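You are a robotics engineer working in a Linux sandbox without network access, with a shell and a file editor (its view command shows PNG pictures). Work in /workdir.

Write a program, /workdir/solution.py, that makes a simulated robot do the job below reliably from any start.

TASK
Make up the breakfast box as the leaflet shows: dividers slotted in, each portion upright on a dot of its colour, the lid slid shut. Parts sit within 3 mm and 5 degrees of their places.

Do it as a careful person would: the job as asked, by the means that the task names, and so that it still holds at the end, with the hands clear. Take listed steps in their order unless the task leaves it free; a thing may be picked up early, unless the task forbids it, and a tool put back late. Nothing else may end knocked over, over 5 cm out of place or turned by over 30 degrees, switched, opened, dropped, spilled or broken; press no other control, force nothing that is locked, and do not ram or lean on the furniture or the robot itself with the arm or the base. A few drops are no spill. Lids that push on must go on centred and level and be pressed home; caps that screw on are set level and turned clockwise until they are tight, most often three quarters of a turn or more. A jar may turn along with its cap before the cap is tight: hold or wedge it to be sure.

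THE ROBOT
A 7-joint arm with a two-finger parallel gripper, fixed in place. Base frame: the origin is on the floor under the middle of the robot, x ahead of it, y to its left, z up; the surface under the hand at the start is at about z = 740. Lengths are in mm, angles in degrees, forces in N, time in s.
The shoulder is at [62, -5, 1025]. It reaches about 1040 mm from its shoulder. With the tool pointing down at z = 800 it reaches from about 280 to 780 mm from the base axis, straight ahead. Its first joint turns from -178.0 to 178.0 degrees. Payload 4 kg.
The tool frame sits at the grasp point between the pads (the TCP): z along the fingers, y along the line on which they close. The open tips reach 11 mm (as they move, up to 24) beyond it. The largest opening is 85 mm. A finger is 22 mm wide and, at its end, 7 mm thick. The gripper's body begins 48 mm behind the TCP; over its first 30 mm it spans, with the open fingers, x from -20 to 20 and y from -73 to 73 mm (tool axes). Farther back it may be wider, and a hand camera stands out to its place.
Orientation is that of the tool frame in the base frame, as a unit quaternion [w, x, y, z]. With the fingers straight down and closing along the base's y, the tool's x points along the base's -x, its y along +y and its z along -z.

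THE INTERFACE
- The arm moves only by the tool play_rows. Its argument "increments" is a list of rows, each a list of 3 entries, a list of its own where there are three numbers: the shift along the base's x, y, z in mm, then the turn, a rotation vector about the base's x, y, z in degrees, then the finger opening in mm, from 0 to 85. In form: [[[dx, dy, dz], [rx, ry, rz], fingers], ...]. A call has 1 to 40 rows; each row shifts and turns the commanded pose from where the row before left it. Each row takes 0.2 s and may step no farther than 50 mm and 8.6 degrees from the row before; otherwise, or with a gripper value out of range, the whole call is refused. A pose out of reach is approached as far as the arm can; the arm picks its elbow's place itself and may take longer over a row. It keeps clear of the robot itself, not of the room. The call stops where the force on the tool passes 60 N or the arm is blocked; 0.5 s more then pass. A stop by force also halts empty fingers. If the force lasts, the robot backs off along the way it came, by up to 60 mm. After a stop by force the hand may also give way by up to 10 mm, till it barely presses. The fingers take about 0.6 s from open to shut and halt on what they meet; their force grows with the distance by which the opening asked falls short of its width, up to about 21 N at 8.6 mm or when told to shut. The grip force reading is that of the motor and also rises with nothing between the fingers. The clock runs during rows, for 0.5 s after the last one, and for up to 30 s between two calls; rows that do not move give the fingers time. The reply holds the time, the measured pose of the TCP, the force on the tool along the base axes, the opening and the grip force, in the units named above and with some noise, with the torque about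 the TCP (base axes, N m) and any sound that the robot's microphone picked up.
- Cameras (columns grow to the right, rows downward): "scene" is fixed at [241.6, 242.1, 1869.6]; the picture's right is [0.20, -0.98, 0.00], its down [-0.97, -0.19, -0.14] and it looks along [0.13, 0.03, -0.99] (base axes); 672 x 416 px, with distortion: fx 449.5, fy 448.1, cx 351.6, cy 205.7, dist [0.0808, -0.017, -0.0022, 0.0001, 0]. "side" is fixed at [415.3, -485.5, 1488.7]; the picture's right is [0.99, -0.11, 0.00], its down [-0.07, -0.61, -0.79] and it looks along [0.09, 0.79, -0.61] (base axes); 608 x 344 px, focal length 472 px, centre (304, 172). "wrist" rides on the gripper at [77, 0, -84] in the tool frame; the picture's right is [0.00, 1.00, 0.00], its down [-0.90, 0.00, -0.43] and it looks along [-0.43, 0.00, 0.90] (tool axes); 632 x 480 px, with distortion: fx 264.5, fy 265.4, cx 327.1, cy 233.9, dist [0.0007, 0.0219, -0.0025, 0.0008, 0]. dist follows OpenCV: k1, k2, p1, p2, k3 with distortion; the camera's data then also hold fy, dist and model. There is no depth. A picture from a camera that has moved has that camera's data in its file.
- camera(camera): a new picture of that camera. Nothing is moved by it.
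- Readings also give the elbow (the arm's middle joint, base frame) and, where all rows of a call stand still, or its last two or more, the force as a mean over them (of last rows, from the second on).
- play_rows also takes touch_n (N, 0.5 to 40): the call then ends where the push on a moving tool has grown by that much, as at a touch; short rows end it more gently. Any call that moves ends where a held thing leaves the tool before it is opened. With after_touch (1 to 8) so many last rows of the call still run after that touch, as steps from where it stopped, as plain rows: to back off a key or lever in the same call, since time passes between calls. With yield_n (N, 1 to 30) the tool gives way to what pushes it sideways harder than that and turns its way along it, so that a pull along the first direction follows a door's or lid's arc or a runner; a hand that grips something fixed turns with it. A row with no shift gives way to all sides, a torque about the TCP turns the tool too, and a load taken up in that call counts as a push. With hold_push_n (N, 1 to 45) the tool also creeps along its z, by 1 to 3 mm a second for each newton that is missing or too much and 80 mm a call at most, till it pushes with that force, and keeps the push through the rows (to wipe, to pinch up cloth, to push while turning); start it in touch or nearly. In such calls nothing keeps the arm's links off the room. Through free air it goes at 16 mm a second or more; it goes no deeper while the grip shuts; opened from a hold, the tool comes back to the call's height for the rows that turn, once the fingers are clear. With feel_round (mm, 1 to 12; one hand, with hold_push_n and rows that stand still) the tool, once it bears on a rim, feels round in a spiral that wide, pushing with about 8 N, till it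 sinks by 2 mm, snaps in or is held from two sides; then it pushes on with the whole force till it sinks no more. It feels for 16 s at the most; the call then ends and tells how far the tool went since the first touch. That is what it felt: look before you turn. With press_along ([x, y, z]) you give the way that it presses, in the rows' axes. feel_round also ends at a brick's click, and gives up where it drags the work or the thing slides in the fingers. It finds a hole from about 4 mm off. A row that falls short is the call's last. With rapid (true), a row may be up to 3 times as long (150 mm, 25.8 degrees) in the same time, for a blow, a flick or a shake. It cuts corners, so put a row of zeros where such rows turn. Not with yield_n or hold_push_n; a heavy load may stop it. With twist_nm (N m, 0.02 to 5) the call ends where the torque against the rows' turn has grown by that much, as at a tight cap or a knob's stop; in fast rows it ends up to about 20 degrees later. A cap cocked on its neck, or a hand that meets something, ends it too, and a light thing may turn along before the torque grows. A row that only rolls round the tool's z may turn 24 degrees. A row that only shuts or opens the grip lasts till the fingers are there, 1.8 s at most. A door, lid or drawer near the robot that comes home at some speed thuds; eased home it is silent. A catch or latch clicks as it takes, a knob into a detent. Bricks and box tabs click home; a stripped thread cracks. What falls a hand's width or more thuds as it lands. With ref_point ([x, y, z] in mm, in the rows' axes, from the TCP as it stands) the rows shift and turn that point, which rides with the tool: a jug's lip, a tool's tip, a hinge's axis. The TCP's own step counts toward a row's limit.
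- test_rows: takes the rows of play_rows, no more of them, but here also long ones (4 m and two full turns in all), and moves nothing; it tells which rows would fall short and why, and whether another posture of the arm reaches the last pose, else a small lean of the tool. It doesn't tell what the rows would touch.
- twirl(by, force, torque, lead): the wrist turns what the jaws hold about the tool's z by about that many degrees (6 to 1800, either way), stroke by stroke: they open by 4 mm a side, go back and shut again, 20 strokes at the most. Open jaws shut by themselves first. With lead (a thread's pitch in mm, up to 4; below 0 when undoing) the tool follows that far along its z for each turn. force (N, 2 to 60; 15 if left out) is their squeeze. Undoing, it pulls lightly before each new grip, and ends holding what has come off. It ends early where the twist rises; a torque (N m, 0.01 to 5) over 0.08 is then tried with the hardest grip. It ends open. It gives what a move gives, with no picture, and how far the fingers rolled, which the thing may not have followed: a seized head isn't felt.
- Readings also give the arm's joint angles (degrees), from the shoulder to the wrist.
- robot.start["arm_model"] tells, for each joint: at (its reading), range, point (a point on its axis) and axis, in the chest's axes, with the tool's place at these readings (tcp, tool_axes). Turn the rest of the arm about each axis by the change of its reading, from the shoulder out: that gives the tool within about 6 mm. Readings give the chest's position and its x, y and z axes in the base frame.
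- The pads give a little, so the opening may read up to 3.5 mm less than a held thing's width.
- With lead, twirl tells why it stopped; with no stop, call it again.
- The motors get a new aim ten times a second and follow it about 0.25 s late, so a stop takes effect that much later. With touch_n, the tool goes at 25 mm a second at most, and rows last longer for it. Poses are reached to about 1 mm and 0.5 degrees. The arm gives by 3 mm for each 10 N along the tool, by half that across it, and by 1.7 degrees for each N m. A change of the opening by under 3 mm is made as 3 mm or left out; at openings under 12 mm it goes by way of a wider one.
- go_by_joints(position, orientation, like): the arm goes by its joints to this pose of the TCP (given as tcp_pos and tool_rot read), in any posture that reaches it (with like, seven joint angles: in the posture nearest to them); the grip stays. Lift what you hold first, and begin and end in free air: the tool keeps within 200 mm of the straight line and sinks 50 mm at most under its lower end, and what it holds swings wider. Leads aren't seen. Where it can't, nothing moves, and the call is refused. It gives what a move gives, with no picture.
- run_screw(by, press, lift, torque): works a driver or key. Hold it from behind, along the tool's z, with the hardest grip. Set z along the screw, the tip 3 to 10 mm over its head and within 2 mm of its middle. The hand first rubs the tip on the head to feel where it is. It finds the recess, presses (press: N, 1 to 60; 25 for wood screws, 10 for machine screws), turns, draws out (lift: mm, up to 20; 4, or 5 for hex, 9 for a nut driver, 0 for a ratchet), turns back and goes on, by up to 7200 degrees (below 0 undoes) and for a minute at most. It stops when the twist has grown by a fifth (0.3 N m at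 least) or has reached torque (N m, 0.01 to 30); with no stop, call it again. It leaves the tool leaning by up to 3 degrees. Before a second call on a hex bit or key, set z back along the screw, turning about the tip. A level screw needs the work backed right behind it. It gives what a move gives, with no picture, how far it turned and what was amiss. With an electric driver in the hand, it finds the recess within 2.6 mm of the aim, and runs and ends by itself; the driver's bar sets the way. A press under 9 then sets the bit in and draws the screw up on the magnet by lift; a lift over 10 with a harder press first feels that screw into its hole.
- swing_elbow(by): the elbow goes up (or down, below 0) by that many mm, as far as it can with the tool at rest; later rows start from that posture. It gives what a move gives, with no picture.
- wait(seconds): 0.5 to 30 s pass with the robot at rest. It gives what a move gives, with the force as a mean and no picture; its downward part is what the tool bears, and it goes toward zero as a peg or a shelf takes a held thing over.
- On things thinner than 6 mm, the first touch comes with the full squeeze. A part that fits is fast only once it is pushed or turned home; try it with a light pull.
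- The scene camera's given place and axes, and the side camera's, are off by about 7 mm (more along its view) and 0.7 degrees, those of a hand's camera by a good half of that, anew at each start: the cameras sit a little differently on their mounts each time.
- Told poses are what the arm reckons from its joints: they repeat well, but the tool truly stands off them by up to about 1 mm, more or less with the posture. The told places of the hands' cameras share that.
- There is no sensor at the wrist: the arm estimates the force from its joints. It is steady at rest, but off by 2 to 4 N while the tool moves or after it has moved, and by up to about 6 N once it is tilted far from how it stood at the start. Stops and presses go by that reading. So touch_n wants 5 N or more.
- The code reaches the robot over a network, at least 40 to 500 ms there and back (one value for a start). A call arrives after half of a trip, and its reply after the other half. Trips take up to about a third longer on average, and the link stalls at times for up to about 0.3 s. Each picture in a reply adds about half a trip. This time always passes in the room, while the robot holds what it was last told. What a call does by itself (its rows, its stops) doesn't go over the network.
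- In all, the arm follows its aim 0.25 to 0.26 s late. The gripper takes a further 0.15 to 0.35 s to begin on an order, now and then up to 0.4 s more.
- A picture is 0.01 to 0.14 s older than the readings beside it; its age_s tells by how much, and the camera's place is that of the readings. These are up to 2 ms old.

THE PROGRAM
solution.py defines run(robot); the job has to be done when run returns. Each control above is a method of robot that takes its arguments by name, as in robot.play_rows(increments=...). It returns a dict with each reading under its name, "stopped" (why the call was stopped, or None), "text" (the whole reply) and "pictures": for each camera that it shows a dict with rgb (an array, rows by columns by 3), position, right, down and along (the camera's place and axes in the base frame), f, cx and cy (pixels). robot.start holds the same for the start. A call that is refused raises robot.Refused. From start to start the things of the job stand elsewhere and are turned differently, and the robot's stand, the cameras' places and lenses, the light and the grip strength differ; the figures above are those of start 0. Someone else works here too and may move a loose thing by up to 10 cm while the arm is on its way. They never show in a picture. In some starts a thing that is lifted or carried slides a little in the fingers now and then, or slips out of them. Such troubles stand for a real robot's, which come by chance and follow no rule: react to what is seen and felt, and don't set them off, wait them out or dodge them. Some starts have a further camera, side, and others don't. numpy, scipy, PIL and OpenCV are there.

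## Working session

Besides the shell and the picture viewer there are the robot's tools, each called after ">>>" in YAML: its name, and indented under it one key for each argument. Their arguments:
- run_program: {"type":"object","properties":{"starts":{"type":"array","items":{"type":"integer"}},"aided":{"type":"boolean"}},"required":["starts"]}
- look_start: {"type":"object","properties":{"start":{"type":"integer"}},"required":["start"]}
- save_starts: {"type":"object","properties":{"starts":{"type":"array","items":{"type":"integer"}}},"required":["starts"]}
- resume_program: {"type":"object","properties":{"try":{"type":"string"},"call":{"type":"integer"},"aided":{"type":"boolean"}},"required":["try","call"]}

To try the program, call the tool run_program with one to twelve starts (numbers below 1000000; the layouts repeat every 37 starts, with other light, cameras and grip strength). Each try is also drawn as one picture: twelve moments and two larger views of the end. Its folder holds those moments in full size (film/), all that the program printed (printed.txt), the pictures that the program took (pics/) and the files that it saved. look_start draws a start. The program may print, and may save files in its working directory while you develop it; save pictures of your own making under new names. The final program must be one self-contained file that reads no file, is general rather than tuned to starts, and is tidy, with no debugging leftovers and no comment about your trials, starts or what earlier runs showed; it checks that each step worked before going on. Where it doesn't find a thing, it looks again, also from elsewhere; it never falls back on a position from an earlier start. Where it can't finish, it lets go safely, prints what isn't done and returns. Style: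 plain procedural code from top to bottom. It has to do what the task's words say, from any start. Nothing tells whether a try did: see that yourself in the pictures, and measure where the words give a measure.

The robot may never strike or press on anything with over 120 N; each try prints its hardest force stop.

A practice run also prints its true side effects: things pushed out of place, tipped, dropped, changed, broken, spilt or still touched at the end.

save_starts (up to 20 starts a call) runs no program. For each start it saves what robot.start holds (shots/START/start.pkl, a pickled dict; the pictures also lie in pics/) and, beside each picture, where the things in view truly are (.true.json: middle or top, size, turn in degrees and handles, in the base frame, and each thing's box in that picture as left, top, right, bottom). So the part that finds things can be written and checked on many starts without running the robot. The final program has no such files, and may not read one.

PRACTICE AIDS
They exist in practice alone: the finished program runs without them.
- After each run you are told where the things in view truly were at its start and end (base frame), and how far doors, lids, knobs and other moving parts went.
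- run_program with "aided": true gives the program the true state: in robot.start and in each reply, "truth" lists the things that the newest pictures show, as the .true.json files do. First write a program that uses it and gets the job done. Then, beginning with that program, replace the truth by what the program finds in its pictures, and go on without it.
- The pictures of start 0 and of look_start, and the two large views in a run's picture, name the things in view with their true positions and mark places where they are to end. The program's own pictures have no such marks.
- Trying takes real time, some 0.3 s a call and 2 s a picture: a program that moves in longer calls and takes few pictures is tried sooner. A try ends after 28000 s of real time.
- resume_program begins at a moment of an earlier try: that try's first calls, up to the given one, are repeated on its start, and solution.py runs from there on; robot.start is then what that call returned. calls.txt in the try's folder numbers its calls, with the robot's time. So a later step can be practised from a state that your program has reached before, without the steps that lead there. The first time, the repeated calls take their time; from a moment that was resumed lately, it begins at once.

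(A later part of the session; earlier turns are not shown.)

```bash
cd /workdir && cat src/70_portions.py src/90_run.py
```

```text
# ------------------------------------------------------ packing the portions

def in_box(at):
    return distance_to(box_block(), [*at.p[:2], RIM / 2]) < 0


def dot_place(index):
    return chain(bench.box, pose(DOTS[index] + Z * PORTIONS[COLOURS[index]][1] / 2, np.eye(3)))


def portion_grips(colour, depth=9.0):
    """The ways to hold a portion with the fingertips this far past its axis: the tool's pose on it and the width held."""
    radius, height = PORTIONS[colour]
    grips = []
    for slant in range(-180, 180, 5):
        R = tool_down(0.0, slant)
        along = -R[2, 2] * abs(R[2, 2]) * (36.5 - height / 2)
        short = max(0.0, -depth * abs(R[0, 2]) - 11 * abs(R[2, 2]))
        if depth > -5 or abs(R[2, 2]) < 0.5:
            grips.append((pose(Z * along + R[:, 2] * (depth - tip_reach(2 * radius)), R),
                          2 * math.sqrt(radius ** 2 - short ** 2)))
    for roll in (90, -90):
        R = turn(X * roll) @ tool_down(0.0)
        grips.append((pose(R[:, 2] * (depth - 4 - tip_reach(height)), R), height))
    return grips


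def best_hold(colour, at, grip, opening, solids, least=0.3):
    """The best tool pose for this grip on a portion, turned any way about its axis, or None."""
    holds = []
    for spin in range(0, 360, 15):
        tool = chain(nudged(at, [0, 0, 0, 0, 0, spin]), grip)
        tilt = angle_between(tool.R[:, 2], -Z)
        if tilt < 62 and abs(tool.R[2, 1]) < 0.2 and reachable(tool):
            room = min(clearance(shifted(tool, Z * up), opening, solids, min(MAT, lowest(colour, at)) - 1)
                       for up in (0.0, 14.0, 32.0))
            merit = min(room, 6.0) + 0.08 * min(reach_margin(tool), 15.0) - 0.02 * tilt
            holds += [SimpleNamespace(tool=tool, room=room, merit=merit)] * (room > least)
    return max(holds, key=lambda hold: hold.merit, default=None)


def obstacles(but):
    return box_solids() + furnishings() + portion_solids(but)


def picks_of(index):
    """The deepest grips with which a portion can be taken from where it is: (grip, width, hold)."""
    colour, at, solids = COLOURS[index], bench.portions[index], obstacles(index)
    for depth in (9.0,) if on_bare_ground(at) else (9.0, 2.0, -3.0, -7.0):
        options = [(grip, width, best_hold(colour, at, grip, round(width + 5), solids, -1.0 if in_box(at) else 0.3))
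                   for grip, width in portion_grips(colour, depth)]
        if any(hold for _, _, hold in options):
            return [option for option in options if option[2]]
    return []


def best_plan(index, picks, targets):
    """The best way to take a portion and set it down at one of these poses, or None."""
    solids, plans = obstacles(index), []
    for target, (grip, width, pick) in itertools.product(targets, picks):
        put = best_hold(COLOURS[index], target, grip, width + RELEASE, solids)
        if put:
            plans.append(SimpleNamespace(index=index, pick=pick, width=width, target=target,
                                         merit=pick.merit + 2 * put.merit))
    return max(plans, key=lambda plan: plan.merit, default=None)


def free_spots():
    """Bare places on the mat, first those on the portions' side of the box."""
    for x, y in ((310, -100), (-280, -150)):
        views = [look_at((x + more, y, 0), 330.0, 90.0, 20.0) for more in (-40, 40)]
        points = grid((x - 150, y - 170), (x + 170, y + 190), 4.0, MAT)
        bare = np.max([np.prod(plan_view(view, colour_maps(view)["mat"], points), axis=0) for view in views], axis=0)
        room = 4.0 * cv2.distanceTransform(np.pad(np.uint8(cv2.blur(bare, (3, 3)) > 0.4), 1), cv2.DIST_L2, 5)[1:-1, 1:-1]
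        for solid in obstacles(None):
            room = np.minimum(room, distance_to(solid, points + Z * 20))
        for spot in peaks(room, points, 3, 50.0, 52.0):
            yield points[spot]


def plan_aside(index, spot, picks):
    """A way to set a portion down on a bare spot: upright, or else lying so that it can be stood up next."""
    colour = COLOURS[index]
    radius, height = PORTIONS[colour]
    plan = best_plan(index, picks, [stand(spot + Z * height / 2, Z)])
    if plan:
        return plan
    lying = [stand(spot + Z * radius, level(angle)) for angle in range(0, 360, 20)]
    slanted = [(grip, width) for grip, width in portion_grips(colour) if 0.6 < -grip.R[2, 2] < 0.72]
    handy = [at for at in lying if any(best_hold(colour, at, grip, width + 16, obstacles(index)) for grip, width in slanted)]
    return best_plan(index, picks[::2], handy) or best_plan(index, picks, handy) or best_plan(index, picks[::2], lying)


def plan_move(index):
    """The next move for a portion: to its dot if it is due, else aside and upright, else a neighbour away; or None."""
    picks = picks_of(index)
    plan = best_plan(index, picks, [dot_place(index)] * (index == bench.packed))
    if plan:
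        return plan
    here = bench.portions[index]
    others = [other for other in range(index + 1, len(COLOURS)) if bench.portions[other] and not in_box(here)
              and np.linalg.norm(bench.portions[other].p - here.p) < 90]
    for mover in [index] + sorted(others, key=lambda other: np.linalg.norm(bench.portions[other].p - here.p)):
        picks = picks if mover == index else picks_of(mover)
        for spot in free_spots() if picks else ():
            plan = plan_aside(mover, spot, picks)
            if plan:
                return plan
    return None


def roll_free(index):
    """Roll a lying portion under the fingertips to where they have the most room beside it."""
    colour, at, solids = COLOURS[index], bench.portions[index], obstacles(index)
    radius, way = PORTIONS[colour][0], at.R[:, 1]
    points = place(at, surface_of(can(at, *PORTIONS[colour]))[0])
    pinch = pose(at.p + Z * (7 + tip_reach(2 * radius)), tool_down(heading(way) + 90))
    shifts = [way * length for length in sorted(range(-15, 16), key=abs)
              if min(distance_to(solid, points + way * length + Z * 2).min() for solid in solids) > -2]
    shift = max(shifts, key=lambda shift: clearance(shifted(pinch, shift), 2 * radius, solids), default=0 * way)
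    turns = [tool_down(heading(way) + yaw) for yaw in (0, 180)]
    tools = [pose(at.p - shift / 2 + Z * (radius + tip_reach(0.0)), R) for R in turns]
    tools = [tool for tool in tools if reachable(tool)]
    debug("roll", shift, len(tools))
    if abs(at.R[2, 2]) > 0.2 or np.linalg.norm(shift) < 1 or not tools:
        raise Trouble(f"there is no way to take the {colour} portion")
    travel(shifted(tools[0], Z * 40), opening=0.0)
    lower(shifted(tools[0], -Z * 8), 20.0, 5.0)
    pressed = shifted(arm.aim, -Z * 2.5)
    move(pressed, shifted(pressed, 2 * shift), step=2.0)
    move(shifted(arm.aim, Z * 12), step=2.0)
    bench.portions[index] = shifted(at, shift)
    free_hand()


def take_portion(plan):
    colour, at = COLOURS[plan.index], bench.portions[plan.index]
    grip = chain(inverse(at), plan.pick.tool)
    travel(shifted(plan.pick.tool, Z * 70), opening=85.0)
    view = look()
    lying = abs(at.R[2, 2]) < 0.5
    seen, share = fit_portion([view], colour, at, [2, 2, 0.2, 2 if lying else 0.2, 0.2], (8, 4, 2),
                              seen_past(obstacles(plan.index), -3.0))
    if share < 0.55 or plan.pick.room < 3 or np.linalg.norm(seen.p - at.p) > 2.5: debug("hover", share, colour_score([view], colour, seen), seen.p - at.p, "room", plan.pick.room, "tilt", angle_between(plan.pick.tool.R[:, 2], -Z))
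    if share < 0.4 or np.linalg.norm(seen.p - at.p) > 5:
        raise Trouble(f"the {colour} portion is no longer where it was")
    tool = chain(seen, grip)
    set_fingers(plan.width + 5 + np.clip(plan.pick.room, -1.0, 12.0))
    reach_down(tool, 38.0, f"{colour} portion")
    bench.handled.add(colour)
    grasp(f"{colour} portion", can(inverse(grip), *PORTIONS[colour]), plan.width, plan.width - 10)
    move(shifted(tool, Z * 25), step=6.0)


def measure_held_portion(colour, view):
    """Fit the held portion. It may have slid down between the pads, or sit askew in them."""
    def fitted(start, spread, reaches, doubt):
        def slid(x):
            return pose(start.p + x[:3], turn([x[3], x[4], 0]) @ start.R)

        def outline(x, eye):
            return joined([part(colour, chain(view.tool, slid(x)), eye) for part in parts])

        x, share = fit_outline(sights_of([view], outline), spread, reaches)
        return share - doubt, slid(x)

    parts = [portion_outline, label_outline] if colour in JARS else [portion_outline]
    fits = [fitted(arm.held.pose, [0.8, 0.5, 0.3, 0.1, 0.2], (6, 4, 3, 2), 0.0)]
    fits += [fitted(shifted(arm.held.pose, -drop * tool.R[2]), [0.8, 0.5, 0.3, 0.1, 0.5], (4, 3, 2), 0.12)
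             for tool in (view.tool, arm.held.origin) for drop in (3.0, 6.0, 9.0)]
    axis = arm.held.pose.R[:, 2]
    if max(share for share, _ in fits) < 0.55 and abs(unit(arm.mount.p - arm.held.pose.p) @ axis) < 0.9:
        skews = [turn(15.0 * level(angle)) for angle in range(0, 360, 45)]
        askew = [fitted(chain(pose(Z * 12 - R @ Z * 12, R), arm.held.pose), [3, 1.5, 3, 4, 6], (8, 5, 3, 2), 0.2)
                 for R in skews]
        fits += [(share, held) for share, held in askew if angle_between(held.R[:, 2], axis) > 8]
    share, held = max(fits, key=lambda fit: fit[0])
    debug_held(view, chain(view.tool, held), share)
    if share < 0.25:
        raise Trouble(f"the {colour} portion is not seen in the hand")
    arm.held.pose = held


def put_portion(plan):
    colour, packing = COLOURS[plan.index], in_box(plan.target)
    measure_held_portion(colour, look())
    put = best_hold(colour, plan.target, inverse(arm.held.pose), plan.width + RELEASE, obstacles(plan.index), -2.0)
    if not put:
        raise Trouble(f"the {colour} portion lies badly in the hand")
    spun = chain(inverse(plan.target), chain(put.tool, arm.held.pose))
    travel(shifted(put.tool, Z * 75))
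    view = look()
    measure_held_portion(colour, view)
    if packing:
        track_box(view)
    target = chain(dot_place(plan.index) if packing else plan.target, spun)
    tool = tool_for(target)
    travel(shifted(tool, Z * 75))
    if not lower(shifted(tool, Z * 4), 38.0, 8.0):
        settle()
        debug_set = arm.at.p - tool.p
        move(shifted(tool, (arm.aim.p - arm.at.p) * [1, 1, 0] - Z), step=2.5, touch_n=8.0)
    if (arm.at.p - tool.p)[2] > 12:
        raise Trouble(f"the {colour} portion met something on its way down")
    settle()
    if np.linalg.norm((arm.at.p - tool.p)[:2]) > 0.7 or abs((arm.at.p - tool.p)[2]) > 1.5: debug("set", arm.at.p - tool.p, arm.force)
    release(plan.width + RELEASE - arm.held.width)
    bench.portions[plan.index] = target


def fit_on_dot(views, index):
    """A packed portion's pose, upright somewhere in its cell, or None if it does not stand there top up."""
    colour, dot = COLOURS[index], dot_place(index)
    usable = seen_past([solid for solid in box_solids() if distance_to(solid, dot.p) > 0])
    fits = []
    for shift in [0 * X] + [8 * level(angle) for angle in range(0, 360, 45)]:
        at, share = fit_portion(views, colour, shifted(dot, shift), [3, 3, 0.01, 0.01, 0.01], (6, 4, 2, 2), usable)
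        fits.append((share + 0.5 * colour_shares(views, at)[colour] - 0.01 * np.linalg.norm(at.p - dot.p), share, at))
    _, share, at = max(fits, key=lambda fit: fit[0])
    contrast = max(lettering(views, colour, at, 1, usable), default=0.0)
    if share < 0.6 or np.linalg.norm(at.p - dot.p) > 1.5 or contrast < 0.04: debug("check", share, colour_shares(views, at)[colour], local(dot, at.p), contrast * 10)
    return at if share > 0.45 and contrast > PLAIN else None


def miss_from_dot(index):
    """Measure from above how far a portion that was put into the box stands from its dot; in doubt, from all round."""
    free_hand()
    views, dot = [look()], dot_place(index)
    track_box(views[0])
    for again in (True, False):
        at = fit_on_dot(views, index)
        miss = np.linalg.norm(at.p - dot_place(index).p) if at else np.inf
        if miss < 2.3 or not again:
            bench.portions[index] = at or dot
            return miss
        views += views_round(dot.p, 200.0, 40.0)


def next_portion(index):
    """The portion to move next, measured: this one, unless a later one has fallen into the box."""
    if not bench.portions[index]:
        survey()
        for other in range(index + 1, len(COLOURS)):
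            if not bench.portions[other] and COLOURS[other] in bench.handled:
                find_stray(other)
    index = max([index] + [other for other, at in enumerate(bench.portions) if at and in_box(at)])
    at = bench.portions[index]
    find_top(index, inspect(index) if at and on_bare_ground(at) else find_stray(index))
    debug_truth(index)
    return index


def pack(index):
    """Move portions until this one stands on its dot."""
    miss = np.inf
    try:
        for _ in range(8):
            mover = index if miss < 6 else next_portion(index)
            plan, miss = plan_move(mover), np.inf
            if not plan:
                roll_free(mover)
                continue
            take_portion(plan)
            put_portion(plan)
            if in_box(plan.target):
                miss = miss_from_dot(index)
                if miss < 2.3 or (miss < 3 and not best_plan(index, picks_of(index), [dot_place(index)])):
                    bench.packed += 1
                    return
        raise Trouble(f"the {COLOURS[index]} portion is not yet on its dot")
    except Trouble:
        bench.portions[index] = None
        raise


# ----------------------------------------------------------------- the job

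def attempt(step, *arguments):
    """Do a step; after trouble, free the hand and begin it anew. Returns whether it was done."""
    arm.shunned = []
    for _ in range(12):
        try:
            step(*arguments)
            return True
        except (Trouble, arm.robot.Refused) as trouble:
            print(f"Trouble: {trouble}")
        for _ in range(2):
            try:
                free_hand()
                break
            except (Trouble, arm.robot.Refused) as trouble:
                print(f"Trouble: {trouble}")
    return False


def run(robot):
    start_arm(robot)
    steps = [("finding the box", find_box), ("measuring the box", calibrate), ("finding the parts", find_parts),
             ("the long divider", slot_divider, 0)]
    steps += [(f"short divider {index}", slot_divider, index) for index in range(1, 5)]
    steps += [(f"the {colour} portion", pack, index) for index, colour in enumerate(COLOURS)]
    steps += [("the lid", shut_lid)]
    for number, (_, *step) in enumerate(steps):
        if not attempt(*step):
            print("Not done: " + ", ".join(name for name, *_ in steps[number:]))
            return
    print("The breakfast box is made up.")
```

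```bash
cd /workdir && cat src/45_hunt.py src/30_cam.py
```

```text
# ------------------------------------------------ finding what has fallen

def scatter(count):
    """Two rows of numbers that spread this many points evenly over the unit square."""
    steps = np.arange(count) + 0.5
    return steps / count, steps * 0.618034 % 1


def surface_of(solid):
    """Points all over a solid's surface in its own frame, and their outward normals scaled by the area they stand for."""
    half, parts = solid.half, []
    if solid.round:
        for end, count, area in ((0, 72, 4 * half[2]), (1, 24, half[0]), (-1, 24, half[0])):
            a, b = scatter(count)
            outward = np.array([level(360 * angle) for angle in b])
            points = outward * np.sqrt(a)[:, None] + Z * end if end else outward + np.outer(2 * a - 1, Z)
            parts.append((points * half, (np.tile(Z * end, (count, 1)) if end else outward) * np.pi * half[0] * area / count))
        return joined(parts)
    for axis, side in itertools.product(range(3), (1, -1)):
        area = 4 * np.prod(half) / half[axis]
        count = min(55, round(math.sqrt(area) / 1.3))
        points = np.insert(2 * np.array(scatter(count)) - 1, axis, side, axis=0).T
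        parts.append((points * half, np.tile(np.eye(3)[axis] * side * area / count, (count, 1))))
    return joined(parts)


def clue_from(view, likeness, alike, others):
    """How much each pixel speaks for or against a thing of this likeness, and how far off the known solids are there."""
    rows, columns = likeness.shape
    pixels = grid((0.5, 0.5), (columns, rows), 2.0, 0.0)[..., :2]
    lens = np.c_[np.eye(3, 2) * view.focal, [*view.centre, 1]]
    slopes = cv2.undistortPoints(pixels.reshape(-1, 1, 2), lens, view.dist).reshape(pixels.shape)
    rays, eye = unit(np.dstack([slopes, np.ones(slopes.shape[:2])])) @ view.camera.R.T, view.camera.p
    to_alike, to_others = first_hit(alike, eye, eye + rays, 1.5), first_hit(others, eye, eye + rays, 0.0)
    depth, news, free = (cv2.resize(np.float32(image), (columns, rows), interpolation=cv2.INTER_NEAREST) for image in (
        np.minimum(to_alike, to_others), np.where(to_alike < to_others + 4, 0.1, 1.0), in_sight(view, eye + 200 * rays)))
    return SimpleNamespace(view=view, depth=depth, evidence=free * cv2.blur(news * likeness - 0.7 * (1 - likeness), (3, 3)))


def explained(clue, solid):
    """A clue without the evidence for this solid."""
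    outline = np.int32(project(clue.view, place(solid.pose, surface_of(solid)[0])).round())
    mask = cv2.dilate(cv2.fillConvexPoly(np.zeros(clue.depth.shape, np.uint8), cv2.convexHull(outline), 1), np.ones((7, 7)))
    return SimpleNamespace(view=clue.view, depth=clue.depth, evidence=np.where(mask, np.minimum(clue.evidence, 0), clue.evidence))


def evidence_at(clue, points):
    uv = np.clip(np.int32(project(clue.view, points) + 0.5), 0, np.array(clue.depth.shape[::-1]) - 1)
    spots = uv[..., 1], uv[..., 0]
    return clue.evidence[spots] * (np.linalg.norm(points - clue.view.camera.p, axis=-1) < clue.depth[spots] + 2)


def hunt_scores(clues, shape, centres, turns, solids):
    """How well a shape in each of these poses covers the evidence in the views, neither sunk into anything nor afloat."""
    points, normals = (np.float32(part @ turns.as_matrix().transpose(0, 2, 1)) for part in surface_of(shape))
    points += centres[:, None]
    cover = 0.0
    for clue in clues:
        to_eye = clue.view.camera.p - centres
        weight = (clue.view.camera.p[2] - 20) ** 2 / np.linalg.norm(to_eye, axis=1) / to_eye[:, 2] ** 2 / len(clues)
        cover += weight * np.sum(np.maximum(np.einsum("nkj,nj->nk", normals, to_eye), 0) * evidence_at(clue, points), axis=1)
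    points = points[:, ::3]
    near = [solid for solid in solids if distance_to(solid, centres).min() < shape.half.max() + 20]
    gaps = np.min([points[..., 2] - TABLE] + [distance_to(solid, points) for solid in near], axis=0)
    props = np.minimum(gaps, points[..., 2] - MAT)
    afloat = np.max([np.where((points - centres[:, None]) @ side > -8, props, 50).min(axis=1)
                     for side in (X, -X, Y, -Y)], axis=0)
    return (4 * cover / np.linalg.norm(normals[0], axis=1).sum()
            - 0.05 * np.maximum(-gaps, 0).mean(axis=1) - 0.02 * np.maximum(afloat - 8, 0))


def hunt_score(clues, solid, solids):
    return float(hunt_scores(clues, solid, solid.pose.p[None], Rotation.from_matrix([solid.pose.R]), solids)[0])


def guesses_among(points, shape, random):
    """Poses of a shape that lies along pairs of these points."""
    length, count = 2 * shape.half.max(), 2500
    starts, ends = random.choice(points, count), random.choice(points, (count, 12))
    spans = np.linalg.norm(ends - starts[:, None], axis=2)
    spans[spans > length] = 0
    span = spans.max(axis=1)[:, None]
    along = unit(ends[np.arange(count), spans.argmax(axis=1)] - starts + 1e-3)
    across = unit(np.cross(along, random.normal(size=(count, 3))))
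    axes = np.roll([along, across, np.cross(along, across)], shape.half.argmax(), axis=0)
    centres = starts + along * (span + (length - span) * random.uniform(-1, 1, (count, 1))) / 2
    return centres, Rotation.from_matrix(axes.transpose(1, 2, 0))


def hunt(clues, shape, spot, reach, solids):
    """The likeliest poses of a shape that lies anyhow within reach of a spot, with their scores; found by breeding guesses."""
    random, found = np.random.default_rng(0), []
    points = random.uniform((*spot[:2] - reach, TABLE), (*spot[:2] + reach, 90.0), (400000, 3))
    votes = np.array([evidence_at(clue, points) for clue in clues])
    points = points[(votes.min(axis=0) > -0.3) & (np.sum(votes > 0.4, axis=0) >= 2)]
    levers = np.hypot(shape.half[[1, 2, 0]], shape.half[[2, 0, 1]])
    while len(points) > 8 and len(found) < 3:
        centres, turns = guesses_among(points, shape, random)
        for size in np.geomspace(1.0, 0.06, 30):
            parents = np.tile(np.argsort(-hunt_scores(clues, shape, centres, turns, solids))[:20], 16)
            jitter = random.normal(0, size, (len(parents), 6)) * random.integers(0, 2, (len(parents), 6))
            jitter[:20] = 0
            centres = centres[parents] + turns[parents].apply(jitter[:, :3] * (6 + shape.half / 8))
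            turns = turns[parents] * Rotation.from_rotvec(jitter[:, 3:] * 8 / levers)
        best = SimpleNamespace(pose=pose(centres[0], turns[0].as_matrix()), half=shape.half, round=shape.round)
        found.append((hunt_score(clues, best, solids), best.pose))
        clues = [explained(clue, best) for clue in clues]
        points = points[np.sum([evidence_at(clue, points) > 0.4 for clue in clues], axis=0) >= 2]
    return sorted(found, key=lambda candidate: -candidate[0])


def views_round(spot, distance, apart, sides=3):
    """Views of a spot from different sides."""
    ahead = outward_yaw(spot)
    return [look_at(spot + apart * shift * level(ahead + angle), distance, ahead, 30.0)
            for shift, angle in ((1.0, 90), (0.75, 180), (1.0, -90), (1.3, 0))[:sides]]


def sightings(shape, likeness, last, alike, others):
    """Look for a fallen thing, first where it last was; yields each likely pose with the clues from close by."""
    def clues_round(spot, distance, apart):
        return [clue_from(view, likeness(view), alike, others) for view in views_round(spot, distance, apart, 4)]

    size = shape.half.max()
    for spot in np.array([last * [1, 1, 0], bench.box.p, (-280, -100, 0), (0, -160, 0), (280, -100, 0), (450, -60, 0)]):
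        for score, at in hunt(clues_round(spot, 300.0, 110.0), shape, spot, 220.0 + size, alike + others)[:2]:
            debug("far", at.p, score)
            if score > 0.12:
                clues = clues_round(at.p, 160.0 + 0.7 * size, 90.0)
                for score, seen in hunt(clues, shape, at.p, 40.0 + size, alike + others)[:1]:
                    debug("near", seen.p, score)
                    if score > 0.15:
                        yield seen, clues


def walnut_in(view):
    """How likely each pixel shows walnut, which is redder than the pale wood, and darker in the shade."""
    light, red, yellow = np.moveaxis(shade(cv2.GaussianBlur(view.rgb, (0, 0), 0.8) * arm.gain), -1, 0)
    light = light - np.median(light[:260])
    ruddy = red + 0.012 - yellow * (0.633 - 0.113 * yellow + 0.07 * light)
    dim = np.clip((-0.3 - light) / 0.4, 0, 1)
    margins = [ruddy / (0.02 + 0.025 * np.maximum(-0.6 - light, 0)), (0.16 - ruddy) / 0.04,
               (yellow - 0.16 * (1 - dim)) / 0.06, (red - 0.12 + 0.08 * dim) / 0.04, (0.35 - light) / 0.15]
    return np.clip(0.5 + np.min(margins, axis=0) / 2, 0, 1)


# ----------------------------------------------------------------- cameras

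def told_pose(picture):
    axes = np.array([picture["right"], picture["down"], picture["along"]]).T
    return pose(picture["position"], Rotation.from_matrix(axes).as_matrix())


def note_mount(picture):
    """Average the told place of the hand camera on the tool."""
    arm.mounts.append(chain(inverse(arm.at), chain(arm.base, told_pose(picture))))
    arm.mount = pose(np.mean([m.p for m in arm.mounts], axis=0),
                     Rotation.from_matrix([m.R for m in arm.mounts]).mean().as_matrix())


def make_view(picture, on_hand):
    rgb = np.asarray(picture["rgb"], np.float32)[..., :3]
    view = SimpleNamespace(
        rgb=rgb, maps=None, told=told_pose(picture), on_hand=on_hand, width=arm.width,
        focal=np.array([picture["f"], picture.get("fy", picture["f"])]),
        centre=np.array([picture["cx"], picture["cy"]]),
        dist=np.array(picture.get("dist", np.zeros(5)), float))
    return aimed(view, arm.camera_error)


def aimed(view, camera_error):
    """The view with its camera and tool poses in the present frame."""
    told = chain(arm.base, view.told)
    view.camera = nudged(told, camera_error) if view.on_hand else told
    view.tool = chain(told, inverse(arm.mount)) if view.on_hand else None
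    return view


def look():
    settle()
    picture = arm.robot.camera(camera="wrist")["pictures"]["wrist"]
    note_mount(picture)
    return make_view(picture, True)


def project(view, points):
    q = local(view.camera, points)
    depth = np.maximum(q[..., 2], 1e-3)
    x, y = np.clip(q[..., 0] / depth, -1.7, 1.7), np.clip(q[..., 1] / depth, -1.7, 1.7)
    k1, k2, p1, p2, k3 = view.dist
    r = np.minimum(x * x + y * y, 3.0)
    radial = 1 + r * (k1 + r * (k2 + r * k3))
    return view.centre + view.focal * np.stack(
        [x * radial + 2 * p1 * x * y + p2 * (r + 2 * x * x),
         y * radial + 2 * p2 * x * y + p1 * (r + 2 * y * y)], axis=-1)


def in_sight(view, points):
    """Which points lie in the picture and not behind the gripper."""
    uv = project(view, points)
    seen = np.all((uv > 3) & (uv < np.array(view.rgb.shape[1::-1]) - 4), axis=-1)
    if view.on_hand:
        eye = local(view.tool, view.camera.p)
        q = local(view.tool, points)
        for side in np.linspace(-13.0, 13.0, 5):
            part = (eye[0] - side) / np.maximum(eye[0] - q[..., 0], 1e-3)
            hit = eye + part[..., None] * (q - eye)
            finger = (hit[..., 2] < tip_reach(view.width) + 3) & (np.abs(hit[..., 1]) > view.width / 2 - 2)
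            seen &= ~((part < 1) & (finger | (hit[..., 2] < -35)))
    return seen


def first_hit(solids, eye, points, margin):
    """The part of the way from the eye to each point at which it first meets one of these solids, each taken as a block."""
    part = np.full(np.shape(points)[:-1], np.inf)
    for solid in solids:
        start = local(solid.pose, eye)
        span = local(solid.pose, points) - start + 1e-6
        near, far = (-solid.half - margin - start) / span, (solid.half + margin - start) / span
        enter, leave = np.minimum(near, far).max(axis=-1), np.maximum(near, far).min(axis=-1)
        part = np.where((enter <= leave) & (leave >= 0), np.minimum(part, enter), part)
    return part


def seen_past(solids, margin=1.0):
    """A test like in_sight that also leaves out what these solids hide."""
    return lambda view, points: in_sight(view, points) & (first_hit(solids, view.camera.p, points, margin) > 1)


def sample(image, uv):
    where = [uv[..., 1], uv[..., 0]]
    if image.ndim == 2:
        return map_coordinates(image, where, order=1, mode="nearest")
    return np.stack([sample(image[..., c], uv) for c in range(image.shape[2])], axis=-1)


def grid(low, high, cell, height):
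    xs, ys = (np.arange(a, b, cell) for a, b in zip(low, high))
    return np.stack([*np.meshgrid(xs, ys), np.full((len(ys), len(xs)), float(height))], axis=-1)


def plan_view(view, image, points):
    """The image as seen from above on a grid of points, and which of them are in sight."""
    uv = project(view, points).astype(np.float32)
    return cv2.remap(image, uv, None, cv2.INTER_LINEAR), in_sight(view, points)


def shade(rgb):
    """Colours as lightness, redness and yellowness, on a logarithmic scale."""
    r, g, b = np.moveaxis(np.log(np.asarray(rgb, np.float32) + 6), -1, 0)
    return np.stack([(r + g + b) / 3, r - g, (r + g) / 2 - b], axis=-1)


def unshade(tones):
    light, red, yellow = np.moveaxis(tones, -1, 0)
    return np.exp(np.stack([light + red / 2 + yellow / 3, light - red / 2 + yellow / 3, light - 2 * yellow / 3], -1)) - 6


def colour_maps(view):
    """For each kind of surface, how likely it is at each pixel; bright tones clip as they do in the picture."""
    if view.maps is None:
        spread = np.float32([0.2, 0.04, 0.06])
        tone = shade(cv2.GaussianBlur(view.rgb, (0, 0), 0.8) * arm.gain)
        middle = np.median(tone[:260, :, 0])
        pixels = (tone / spread).reshape(-1, 3)
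        likes = {}
        for name, ends in TONES.items():
            tones = np.vstack([np.linspace(pale, deep, 12) + X * (middle + more)
                               for pale, deep in zip(ends[::2], ends[1::2]) for more in (-0.22, 0.0)])
            tones = shade(np.clip(unshade(tones), 0, 255 * arm.gain)) / spread
            gaps = np.min(np.sum(tones ** 2, axis=1)[:, None] - 2 * tones @ pixels.T, axis=0) + np.sum(pixels ** 2, axis=1)
            likes[name] = ((1 + np.maximum(gaps, 0) / 4) ** -3).reshape(tone.shape[:2])
        total = sum(likes.values()) + 0.002
        view.maps = {name: like / total for name, like in likes.items()}
    return view.maps


def mean_plan(views, image_of, points):
    """The mean of the plan views of image_of(view) over the views that see each point."""
    plans = [plan_view(view, image_of(view), points) for view in views]
    return sum(image * seen for image, seen in plans) / np.maximum(sum(seen for _, seen in plans), 1)


def find_edges(view, image, outline, reach, least):
    """For each point of an outline the strongest edge within reach pixels across it.

    In a one-channel image only steps down toward the outside count. Returns the
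    edges' pixels, the outline's normals and which points have an edge.
    """
    points, tangents, outward = outline
    uv = project(view, points)
    normals = unit(project(view, points + 0.5 * tangents) - uv)[:, ::-1] * [1, -1]
    normals *= np.where(np.sum(normals * (project(view, points + 0.5 * outward) - uv), axis=1) < 0, -1, 1)[:, None]
    steps = np.arange(-reach - 2, reach + 2.01, 0.5)
    slope = gaussian_filter1d(sample(image, uv[:, None] + normals[:, None] * steps[:, None]),
                              1.5, axis=1, order=1, mode="nearest") * 2
    strength = np.linalg.norm(slope, axis=2) if image.ndim == 3 else -slope
    peak = (strength[:, 1:-1] >= strength[:, :-2]) & (strength[:, 1:-1] > strength[:, 2:])
    merit = strength[:, 1:-1] * peak * (np.abs(steps[1:-1]) <= reach) * (1 - 0.5 * (steps[1:-1] / reach) ** 2)
    best, rows = merit.argmax(axis=1) + 1, np.arange(len(uv))
    before, top, after = (strength[rows, best + k] for k in (-1, 0, 1))
    offset = steps[best] + 0.25 * np.clip((after - before) / np.maximum(2 * top - before - after, 1e-9), -1, 1)
    found = (merit.max(axis=1) > 0) & (top > least)
    return uv + normals * offset[:, None], normals, found


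def sights_of(views, outline, usable=in_sight, channels=slice(3)):
    """What fit_outline needs of each view; outline(x, eye) gives points, tangents and outward directions."""
    return [(view, view.rgb[..., channels], outline, usable) for view in views]


def fit_outline(sights, spread, reaches, least=2.5):
    """Fit the numbers x of the sights' outlines to the edges in their pictures.

    spread tells how far each number is likely to lie from 0. Returns x and the share
    of the usable outline that has an edge right on it.
    """
    spread = np.asarray(spread, float)
    x = np.zeros(len(spread))
    for reach in reaches:
        edges, expected = [], 0
        for view, image, outline, usable in sights:
            shape = outline(x, view.camera.p)
            seen = usable(view, shape[0]) & shape[2].any(axis=1)
            uv, normals, found = find_edges(view, image, shape, reach, least)
            edges.append((view, outline, uv, normals, found & seen))
            expected += seen.sum()

        def misses(x):
            return np.concatenate([np.sum((project(view, outline(x, view.camera.p)[0]) - uv) * normals, axis=1)[ok]
                                   for view, outline, uv, normals, ok in edges])

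        def residuals(x):
            gaps, scale = misses(x), max(0.5, reach / 4)
            return np.r_[np.sign(gaps) * scale * np.sqrt(np.log1p((gaps / scale) ** 2)), x / spread]

        x = least_squares(residuals, x, x_scale=spread, max_nfev=12).x
    return x, np.sum(np.abs(misses(x)) < 1.0) / (expected + 8)


def line_outline(a, b, outward, spacing):
    a, b = np.array(a, float), np.array(b, float)
    count = max(2, round(np.linalg.norm(b - a) / spacing))
    points = a + (np.arange(count)[:, None] + 0.5) / count * (b - a)
    return points, np.tile(unit(b - a), (count, 1)), np.tile(outward, (count, 1))


def ring_outline(centre, radius, count):
    angles = np.linspace(0, 2 * np.pi, count, endpoint=False)
    outward = np.stack([np.cos(angles), np.sin(angles), np.zeros(count)], axis=1)
    return centre + radius * outward, np.cross(Z, outward), outward


def block_outline(frame, size, eye, spacing):
    """The edges of a block; only those that bound its shape as seen from the eye point outward."""
    eye, half, axes = local(frame, eye), np.asarray(size) / 2, np.eye(3)
    edges = []
    for (i, j, k), a, b in itertools.product(((0, 1, 2), (1, 2, 0), (2, 0, 1)), (1, -1), (1, -1)):
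        outward = a * axes[j] + b * axes[k]
        bounds = (a * eye[j] > half[j]) != (b * eye[k] > half[k])
        edges.append(line_outline((outward - axes[i]) * half, (outward + axes[i]) * half, outward * bounds,
                                  min(spacing, half[i] / 2)))
    return moved_outline(frame, joined(edges))


def joined(outlines):
    return tuple(np.concatenate(parts) for parts in zip(*outlines))


def moved_outline(frame, outline):
    points, tangents, outward = outline
    return place(frame, points), tangents @ frame.R.T, outward @ frame.R.T


def best_matches(maps, patterns, points, yaws):
    """For each cell of a grid the best score and yaw of a pattern laid over the maps.

    Each map has its pattern, an array of (x, y, weight).
    """
    cell = points[0, 1, 0] - points[0, 0, 0]
    height, width = points.shape[:2]
    best = np.full((height, width), -np.inf, np.float32)
    best_yaw = np.zeros_like(best)
    pad = math.ceil(max(np.hypot(p[:, 0], p[:, 1]).max() for p in patterns) / cell) + 1
    maps = [np.pad(m.astype(np.float32), pad) for m in maps]
    for yaw in yaws:
        score = np.zeros_like(best)
        for image, pattern in zip(maps, patterns):
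            spots = np.round(pattern[:, :2] @ turn(Z * yaw)[:2, :2].T / cell).astype(int) + pad
            for (col, row), weight in zip(spots, pattern[:, 2].astype(np.float32)):
                score += weight * image[row:row + height, col:col + width]
        best_yaw[score > best] = yaw
        best = np.maximum(best, score)
    return best, best_yaw


def peak_pose(scores, yaws, points):
    spot = np.unravel_index(scores.argmax(), scores.shape)
    return pose(points[spot], turn(Z * float(yaws[spot]))), float(scores[spot])


def peaks(scores, points, count, apart, least):
    """The grid indices of the highest scores that lie this far apart."""
    scores = scores.copy()
    for _ in range(count):
        spot = np.unravel_index(scores.argmax(), scores.shape)
        if scores[spot] < least:
            return
        yield spot
        scores[np.linalg.norm(points - points[spot], axis=-1) < apart] = -np.inf


def viewpoint(target, distance, yaw, tilt):
    """The tool pose from which the hand camera sees the target a little above its picture's middle."""
    R = tool_down(yaw, tilt)
    gaze = arm.mount.R @ turn(X * 12.0) @ Z
    return pose(target - R @ (distance * gaze + arm.mount.p), R)


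def look_at(target, distance, yaw=90.0, tilt=15.0):
    """Look at a target from the view nearest to the one asked for that the arm can take."""
    changes = itertools.product(range(-180, 180, 10), range(-20, 55, 5), range(0, 121, 20))
    for more, lean, farther in sorted(changes, key=lambda c: abs(c[0]) + 2 * abs(c[1] - tilt) + c[2] / 2):
        tool = viewpoint(np.asarray(target, float), distance + farther, yaw + more, lean)
        if tool.p[2] > 100 and reach_margin(tool, 20.0, 127.0) > 2 and clearance(tool, 85.0, []) > 15 and not shunned(tool):
            travel(tool)
            return look()
    raise Trouble("there is no place to look from")
```

```bash
cd /workdir && cat dev/rec.py dev/lib.py dev/pdrops.py dev/t59.py; ls runs | tail -20; grep -n "def box_solids" -A22 src/40_box.py
```

```text
import pickle, time
np.set_printoptions(precision=1, suppress=True, linewidth=200)
LOG=[]
_make_view=make_view
TRUTH=[None]
import builtins
DBG=open('debug.txt','w')
def dprint(*a,**k): builtins.print(*a,file=DBG,flush=True,**k)
def print(*a):
    dprint(*a)
    if "dropped" not in str(a): builtins.print(LABEL[0],*a)
class Spy:
    def __init__(s,r):
        s.n=0
        for k,p in r.start['pictures'].items(): p['_n']=k
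        s.r=r; s.start=r.start; s.Refused=r.Refused; TRUTH[0]=r.start.get('truth')
    def __getattr__(s,k):
        def f(**a):
            o=getattr(s.r,k)(**a)
            if k=='camera':
                o['pictures'][a['camera']]['_n']=s.n; s.n+=1
            if o.get('truth'): TRUTH[0]=o['truth']
            if o.get('stopped'): dprint('   STOP',LABEL[0],o['time'],k,o['stopped'][:60],np.round(chain(arm.base,pose(o['tcp_pos'],np.eye(3))).p))
            if 'sound' in o.get('text','').lower(): dprint('   SOUND',LABEL[0],[l[:60] for l in o['text'].split('\n') if 'sound' in l.lower()])
            return o
        return f
LABEL=['']
def make_view(picture,on_hand):
    v=_make_view(picture,on_hand)
    import sys
    fr=sys._getframe(1); names=[]
    while fr and len(names)<5: names.append(fr.f_code.co_name); fr=fr.f_back
    LOG.append(dict(label=LABEL[0],callers=names,n=picture['_n'],joints=arm.reading['joint angles'],lid=bench.lid,told=v.told,on_hand=on_hand,width=v.width,focal=v.focal,centre=v.centre,dist=v.dist,truth=TRUTH[0],box=getattr(bench,'box',None),base=arm.base,held=arm.held and SimpleNamespace(**vars(arm.held)),portions=list(bench.portions),packed=bench.packed,dividers=bench.dividers,time=arm.reading['time']))
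    return v
def dump():
    pickle.dump(dict(views=LOG,arm={k:v for k,v in vars(arm).items() if k not in('robot','reading')},bench=vars(bench)),open('views.pkl','wb'))
def true_pose(t):
    return chain(arm.base,pose(t['centre'],turn(Z*t['yaw'])))
def debug(*a,**k):
    dprint(LABEL[0],*[round(float(x),2) if isinstance(x,(float,np.floating)) else (x[:40] if isinstance(x,str) else x) for x in a],**k)
def truths(word):
    return [(true_pose(t),t) for t in TRUTH[0] or [] if word in t['name']]
NAMES={'stra':'red','marm':'orange','plum':'purple','nut ':'brown','bisc':'yellow','gree':'green','grou':'black','crea':'white','suga':'pink'}
def debug_truth(i):
    if not TRUTH[0]: return
    at=bench.portions[i]; c=[(np.linalg.norm(true_pose(t).p-at.p),true_pose(t).p,t['tilt']) for t in TRUTH[0] or [] if NAMES.get(t['name'][:4])==COLOURS[i]]
    if c: _,p,t=min(c,key=lambda a:a[0])
    if c and (np.linalg.norm(at.p-p)>2 or t or at.R[2,2]<0.99): debug('at',at.p,'err',at.p-p,'tilt',angle_between(at.R[:,2],Z),t)

def report():
    if not TRUTH[0]: return
    D=[p for p,t in truths('divider')]
    if len(D)<5: return
    c=np.mean([d.p for d in D],0)*[1,1,0]; S=sorted((d.p for d in D[1:]),key=lambda p:p[0]); B=pose(c,turn(Z*heading(3*(S[3]-S[0])+S[2]-S[1])))
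    out=[]
    for p,t in truths(''):
        q=local(B,p.p)
        if NAMES.get(t['name'][:4]): e=min((q-d for d in DOTS),key=np.linalg.norm); out.append(f"{t['name'][:4]} {e[0]:.1f},{e[1]:.1f}"+(f" TILT {t['tilt']}" if t['tilt'] else ''))
        if 'lid' in t['name']: out.append(f'lid {q}')
    dprint('box',c,round(heading(B.R[:,0]),1),'; '.join(out))

def debug_held(view,seen,share):
    was=chain(view.tool,arm.held.pose); d=(seen.p-was.p)@view.tool.R; r=turn_of(seen.R@was.R.T)@view.tool.R
    c=[(np.linalg.norm(true_pose(t).p-seen.p),t) for t in TRUTH[0] or []]; e=None
    if c and 'lid' not in arm.held.name: t=min(c,key=lambda a:a[0])[1]; e=(true_pose(t).p-seen.p)@view.tool.R
    if share<0.5 or np.linalg.norm(d)>2 or np.linalg.norm(r)>1.2 or (e is not None and np.linalg.norm(e)>3): debug('held',arm.held.name[:6],share,d,r,'true-seen',e)
_attempt=attempt
def attempt(step,*a):
    LABEL[0]=step.__name__[0]+''.join(map(str,a)) if a else step.__name__[:4]
    if step.__name__ in SKIP: return True
    return _attempt(step,*a)
SKIP=[]
_run=run
def run(robot):
    try:
        _run(Spy(robot)); report()
        dprint('box at',bench.box.p,round(heading(bench.box.R[:,0]),1),'cpu',round(time.process_time()))
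    finally: dump()
def debug_lag(error):
    if not arm.reading['stopped'] and (np.linalg.norm(error.p)>4 or np.linalg.norm(turn_of(error.R))>2): debug('lag',arm.reading['time'],error.p,turn_of(error.R),arm.force)
def debug_astray(at):
    c=[(np.linalg.norm(p.p-at.p),p,t) for p,t in truths('divider')]
    if c: _,p,t=min(c,key=lambda a:a[0]); debug('astray',at.p,'err',at.p-p.p,'tilt',angle_between(at.R[:,2],Z),t['tilt'],'top',heading(at.R[:,2]))
_push=push
def push(tool,shift): debug('push',tool.p,shift,'lean',angle_between(tool.R[:,2],-Z)); return _push(tool,shift)
import glob, sys, pickle, json, os
sys.path.append('/workdir'); from mont import mont
for f in sorted(glob.glob('/workdir/src/*.py')): exec(compile(open(f).read(), f, 'exec'))
np.set_printoptions(precision=2, suppress=True, linewidth=170)
def shot(s):
    d=pickle.load(open(f'/workdir/shots/{s}/start.pkl','rb'))
    start_arm(SimpleNamespace(start=d))
    things=json.load(open(f'/workdir/shots/{s}/pics/000_scene.true.json'))['things']
    ld=things[0]; A=turn(Z*ld['yaw'])
    return d, things, pose(np.array(ld['centre'])*[1,1,0]+A@[0,98,755],A)
def bgr(a): return np.clip(a,0,255).astype(np.uint8)[:,:,::-1].copy()
def load(run,keep=lambda v:True):
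    """views of a recorded run, in its final bench frame; each with .label .callers .truth .box"""
    folder=glob.glob(f'/workdir/runs/{run}*')[0]; d=pickle.load(open(folder+'/views.pkl','rb'))
    files=sorted((f for f in glob.glob(folder+'/pics/*.png') if not os.path.basename(f).startswith('000_')),key=lambda f:int(os.path.basename(f).split('_')[0]))
    arm.shunned=[]; vars(arm).update(d["arm"]); vars(bench).update(d['bench'])
    out=[]
    for l in d['views']:
        v=SimpleNamespace(maps=None,**l); 
        if 'rgb' in l: v.rgb=cv2.imdecode(np.frombuffer(l['rgb'],np.uint8),1).astype(np.float32)
        else:
            v.file=f"{folder}/pics/000_{l['n']}.png" if isinstance(l['n'],str) else files[l['n']]
            v.rgb=cv2.imread(v.file)[:,:,::-1].astype(np.float32) if keep(v) else None
        out.append(aimed(v,arm.camera_error))
    return out
def true_pose(t): return chain(arm.base,pose(t['centre'],turn(Z*t['yaw'])))
def draw(im,view,pts,col=(0,255,0),sc=1):
    for u,w in project(view,pts).reshape(-1,2):
        if abs(u)<2000 and abs(w)<2000: cv2.circle(im,(int(((u+.5)*sc-.5)*16),int(((w+.5)*sc-.5)*16)),10,col,-1,cv2.LINE_AA,4)
    return im
RUNS=('009_start17','009_start6')+tuple('010_start'+r for r in ('31','23','15','34','33','7','19','26'))
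NAMES={'stra':'red','marm':'orange','plum':'purple','nut ':'brown','bisc':'yellow','gree':'green','grou':'black','crea':'white','suga':'pink'}
def true_portions(truth):
    out=[]
    for t in truth:
        if t['name'][:4] in NAMES:
            P=true_pose(t); a=Z
            if t['tilt']>60: a=P.R[:,1]*np.sign(P.R[0,1])
            elif t['tilt']>5: a=turn(Y*t['tilt'])@Z
            out.append((NAMES[t['name'][:4]],P.p,a,t['size'][0]/2,t['size'][2],t['tilt']))
    return out
def white_gain(V):
    b=bench.box; bench.box=pose(np.zeros(3),np.eye(3)); balance_colours([v for v in V if v.label[:3]=='cal']); bench.box=b; return arm.gain
def debug(*a,**k): print(*[round(float(x),2) if isinstance(x,(float,np.floating)) else x for x in a])
def debug_truth(i): pass
def debug_held(*a): pass
def debug_lag(*a): pass
def debug_astray(*a): pass
SKIP+=['shut_lid']
_put_portion=put_portion; DROPPED=set(); RNG=[]
def put_portion(plan):
    if not RNG: RNG.append(np.random.default_rng(int(abs(arm.camera_error[0])*1e5)))
    if in_box(plan.target) and plan.index not in DROPPED:
        DROPPED.add(plan.index)
        put=best_hold(COLOURS[plan.index], plan.target, inverse(arm.held.pose), plan.width + RELEASE, obstacles(plan.index), -2.0)
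        goal=shifted(put.tool,Z*(TRAVEL-put.tool.p[2])); up=shifted(arm.aim,Z*(TRAVEL-arm.aim.p[2])); move(up)
        rows=rows_to(goal,arm.aim,arm.opening,40.0,8.0); P=up.p+np.cumsum([r[0] for r in rows],axis=0)
        ks=[k for k in range(len(rows)) if in_box(pose(P[min(k+3,len(rows)-1)],np.eye(3)))]
        k=RNG[0].choice(ks[:max(1,len(ks)-3)]); arm.held=None; w=plan.width+8
        dprint('--- drop',plan.index,k,len(rows),arm.reading['time'])
        play([(s,t,w if n>=k else g) for n,(s,t,g) in enumerate(rows)]); set_fingers(w)
        raise Trouble('dropped')
    return _put_portion(plan)
_take_portion=take_portion
def take_portion(plan):
    at=bench.portions[plan.index]
    if not on_bare_ground(at): debug('take',plan.width,'room',plan.pick.room,'tilt',angle_between(plan.pick.tool.R[:,2],-Z),'tip',place(plan.pick.tool,Z*22)-at.p,'to',plan.target.p,arm.reading['time'])
    _take_portion(plan)
_att=attempt
def attempt(step,*a):
    LABEL[0]=step.__name__[0]+''.join(map(str,a)) if a else step.__name__[:4]
    if step is not pack: return _att(step,*a)
    arm.shunned=[]
    for _ in range(5):
        try: step(*a); return True
        except Trouble as t: print('Trouble',t)
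        try: free_hand()
        except Trouble as t: print('Trouble',t); free_hand()
    return False
def debug_truth(i):
    at=bench.portions[i]; c=[(np.linalg.norm(true_pose(t).p-at.p),true_pose(t).p,t['tilt']) for t in TRUTH[0] or [] if NAMES.get(t['name'][:4])==COLOURS[i]]
    if c: _,p,t=min(c,key=lambda a:a[0])
    if c and (np.linalg.norm(at.p-p)>2 or not on_bare_ground(at)): debug('at',at.p,'err',at.p-p,'tilt',angle_between(at.R[:,2],Z),t,'head',heading(at.R[:,2]))
exec(open('/workdir/dev/lib.py').read())
ims=[]
for run,t,col in eval(sys.argv[1]):
    V=[v for v in load(run,lambda v:t-70<v.time<=t) if t-70<v.time<=t and 'views_round' in v.callers][-4:]
    P=[p for c,p,*_ in true_portions(V[-1].truth) if c==col][0]
    a=[];b=[]
    for v in V:
        u,w=np.int32(project(v,P)); u=min(max(u,70),560); w=min(max(w,70),410)
        a.append(bgr(v.rgb[w-70:w+70,u-70:u+70])); b.append(bgr(np.dstack([portion_in(v,col)[w-70:w+70,u-70:u+70]*255]*3)))
    ims+=a+b
mont(ims,8,'/workdir/v/a.png',1.4)
040_start105
040_start106
040_start108
040_start111
040_start114
040_start116
040_start118
040_start120
040_start95
040_start98
041_start120
042_start120
043_start120
044_start120
045_start120
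046_start51
046_start56
046_start6
046_start71
047_start51
38:def box_solids():
39-    """The box's walls and what has been put into it."""
40-    dividers = [plate(divider_slot(index), index) for index in range(bench.dividers)]
41-    portions = [can(chain(bench.box, pose(dot + Z * PORTIONS[colour][1] / 2, np.eye(3))), *PORTIONS[colour])
42-                for dot, colour in zip(DOTS[:bench.packed], COLOURS)]
43-    return box_walls() + dividers + portions
44-
45-
46-@functools.lru_cache(maxsize=None)
47-def dots_outline():
48-    return joined([ring_outline(dot, DOT_RADIUS, 24) for dot in DOTS])
49-
50-
51-def rim_outline(eye):
52-    """The edges of the box's rim; an outer edge counts only where the wall's outer face is out of view."""
53-    edges = []
54-    for side, (more, out) in itertools.product((1, -1), ((0.0, -1), (WALL, 1))):
55-        (x, y), end = INNER + more, SILL if side > 0 else RIM
56-        along, across = side * out * ((out < 0) | (side * eye[:2] < (x, y)))
57-        edges.append(line_outline((2 - x, side * y, RIM), (x - 8, side * y, RIM), Y * across, 4.0))
58-        edges.append(line_outline((side * x, 6 - y, end), (side * x, y - 6, end), X * along, 3.0))
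59-    return joined(edges)
60-
```

```bash
cd /workdir && grep -H -B2 "slipped" runs/*/debug.txt runs/0[0-3]*/printed.txt 2>/dev/null | cut -c1-170 | head -50; cat dev/mkresume.py; for r in 56 6 71 51; do grep -m1 -- "--- drop" runs/046_start$r/debug.txt; done
```

```text
runs/030_start42/debug.txt-s1 check 0.7 [ 0.   0.2 -0.4]
runs/030_start42/debug.txt-   STOP s2 146.1 play_rows stopped in row 5: the held thing left the tool; the commande [-144.  -60.  124.]
runs/030_start42/debug.txt:Trouble: the divider slipped out of the fingers
--
runs/030_start54/debug.txt-p2 held purple 0.51 [-1.   0.3  2.7] [-0.  -0.2 -0. ] true-seen [ 0.9  0.3 -0.5]
runs/030_start54/debug.txt-   STOP p2 412.6 play_rows stopped in row 5: the held thing left the tool; the commande [489.   9. 125.]
runs/030_start54/debug.txt:Trouble: the purple portion slipped out of the fingers
--
runs/030_start60/debug.txt-cali lag 7.6 [ 17.7 -52.5  34.3] [-2.4  9.3  0.6] [-1.3 -1.3 -1.2]
runs/030_start60/debug.txt-   STOP s0 66.8 play_rows stopped in row 5: the held thing left the tool; the commande [ -1. -99.  68.]
runs/030_start60/debug.txt:Trouble: the divider slipped out of the fingers
runs/030_start60/debug.txt-Trouble: the divider is no longer where it was
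runs/030_start60/debug.txt-   STOP s0 108.1 play_rows stopped in row 5: the held thing left the tool; the commande [ -3. -99.  68.]
runs/030_start60/debug.txt:Trouble: the divider slipped out of the fingers
--
runs/030_start60/debug.txt-s2 check 0.74 [-0.   0.  -0.4]
runs/030_start60/debug.txt-   STOP s3 263.8 play_rows stopped in row 5: the held thing left the tool; the commande [-269.  -90.   62.]
runs/030_start60/debug.txt:Trouble: the divider slipped out of the fingers
runs/030_start60/debug.txt-   STOP s3 290.8 play_rows stopped in row 8: the held thing left the tool; the commande [-115.  -48.  123.]
runs/030_start60/debug.txt:Trouble: the divider slipped out of the fingers
--
runs/039_start71/debug.txt-s0 held divide 0.59 [-0.1 -0.5  0.1] [-0.  -0.1 -0.2] true-seen [ 0.1  0.3 15.2]
runs/039_start71/debug.txt-   STOP s0 617.4 play_rows stopped in row 11: the held thing left the tool; the command [  6. -62. 197.]
runs/039_start71/debug.txt:Trouble: the divider slipped out of the fingers
--
runs/039_start71/debug.txt-s0 levelled [ 0.2 -0.6 10.6] [ 0.4  0.4 -0.2]
runs/039_start71/debug.txt-   STOP s0 681.3 play_rows stopped in row 10: the held thing left the tool; the command [ 38. -40. 160.]
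runs/039_start71/debug.txt:Trouble: the divider slipped out of the fingers
--
runs/040_start118/debug.txt-p2 held purple 0.57 [-1.2  0.8  2.7] [ 0. -0.  0.] true-seen [ 1.1 -1.  -1.5]
runs/040_start118/debug.txt-   STOP p2 746.9 play_rows stopped in row 5: the held thing left the tool; the commande [ 253. -183.  124.]
runs/040_start118/debug.txt:Trouble: the purple portion slipped out of the fingers
--
runs/040_start118/debug.txt-p3 check 0.72 0.79 [-0.4  1.6 -0. ]
runs/040_start118/debug.txt-   STOP p4 1011.4 play_rows stopped in row 17: the held thing left the tool; the command [258.  38. 124.]
runs/040_start118/debug.txt:Trouble: the yellow portion slipped out of the fingers
--
runs/040_start98/debug.txt-p8 top [1. 1. 1.] 0.0
runs/040_start98/debug.txt-   STOP p8 867.1 play_rows stopped in row 13: the held thing left the tool; the command [138. -24. 124.]
runs/040_start98/debug.txt:Trouble: the white portion slipped out of the fingers
--
runs/046_start71/debug.txt-s4 hover 0.81 [-0.1 -0.8  0. ]
runs/046_start71/debug.txt-   STOP s4 266.3 play_rows stopped in row 6: the held thing left the tool; the commande [-225.  -68.  124.]
runs/046_start71/debug.txt:Trouble: the divider slipped out of the fingers
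--
runs/024_start33/printed.txt-p0 hover 0.55 0.5 [-1.4 -0.5 -0. ] room 11.05 tilt 0.0
runs/024_start33/printed.txt-   STOP p0 316.4 play_rows stopped in row 6: the held thing left the tool; the commande [ 287. -158.  124.]
runs/024_start33/printed.txt:Trouble: the red portion slipped out of the fingers
--
runs/029_start33/printed.txt-p5 at [385.3   6.3  16. ] err [ 2.4 -0.  -0.2] tilt 0.0 0
"""python3 dev/mkresume.py RUN TIME: writes dev/_state.py with the program's state at that robot time"""
import sys,pickle,glob,base64
run,t=sys.argv[1],float(sys.argv[2])
d=pickle.load(open(glob.glob(f'/workdir/runs/{run}*')[0]+'/views.pkl','rb'))
v=[v for v in d['views'] if v['time']<=t][-1]
a={k:d['arm'][k] for k in ('base','shoulder','camera_error','gain','mount')}; a['mounts']=[a['mount']]*30; a['held']=v['held']
b=dict(d['bench'],astray=None,racked=[],box=v['box'],portions=v['portions'],packed=v['packed'],dividers=v['dividers'],lid=v['lid'])
open('/workdir/dev/_state.py','w').write(f'''
import base64
def restore(robot,held=False):
    robot.start.setdefault('pictures',{{}})
    a,b=pickle.loads(base64.b64decode({base64.b64encode(pickle.dumps((a,b)))!r}))
    vars(arm).update(a); arm.shunned=[]; vars(bench).update(b); arm.robot=Spy(robot); note(robot.start); arm.aim=arm.at; arm.opening=arm.width
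    if not held: arm.held=None
    else: arm.opening=max(0.0,arm.width-10)
''')
print(v['label'],v['callers'],v['time'],v['held'] and v['held'].name)
--- drop 0 6 15 371.6
--- drop 0 2 12 357.8
--- drop 0 6 16 472.9
--- drop 0 13 17 474.1
```

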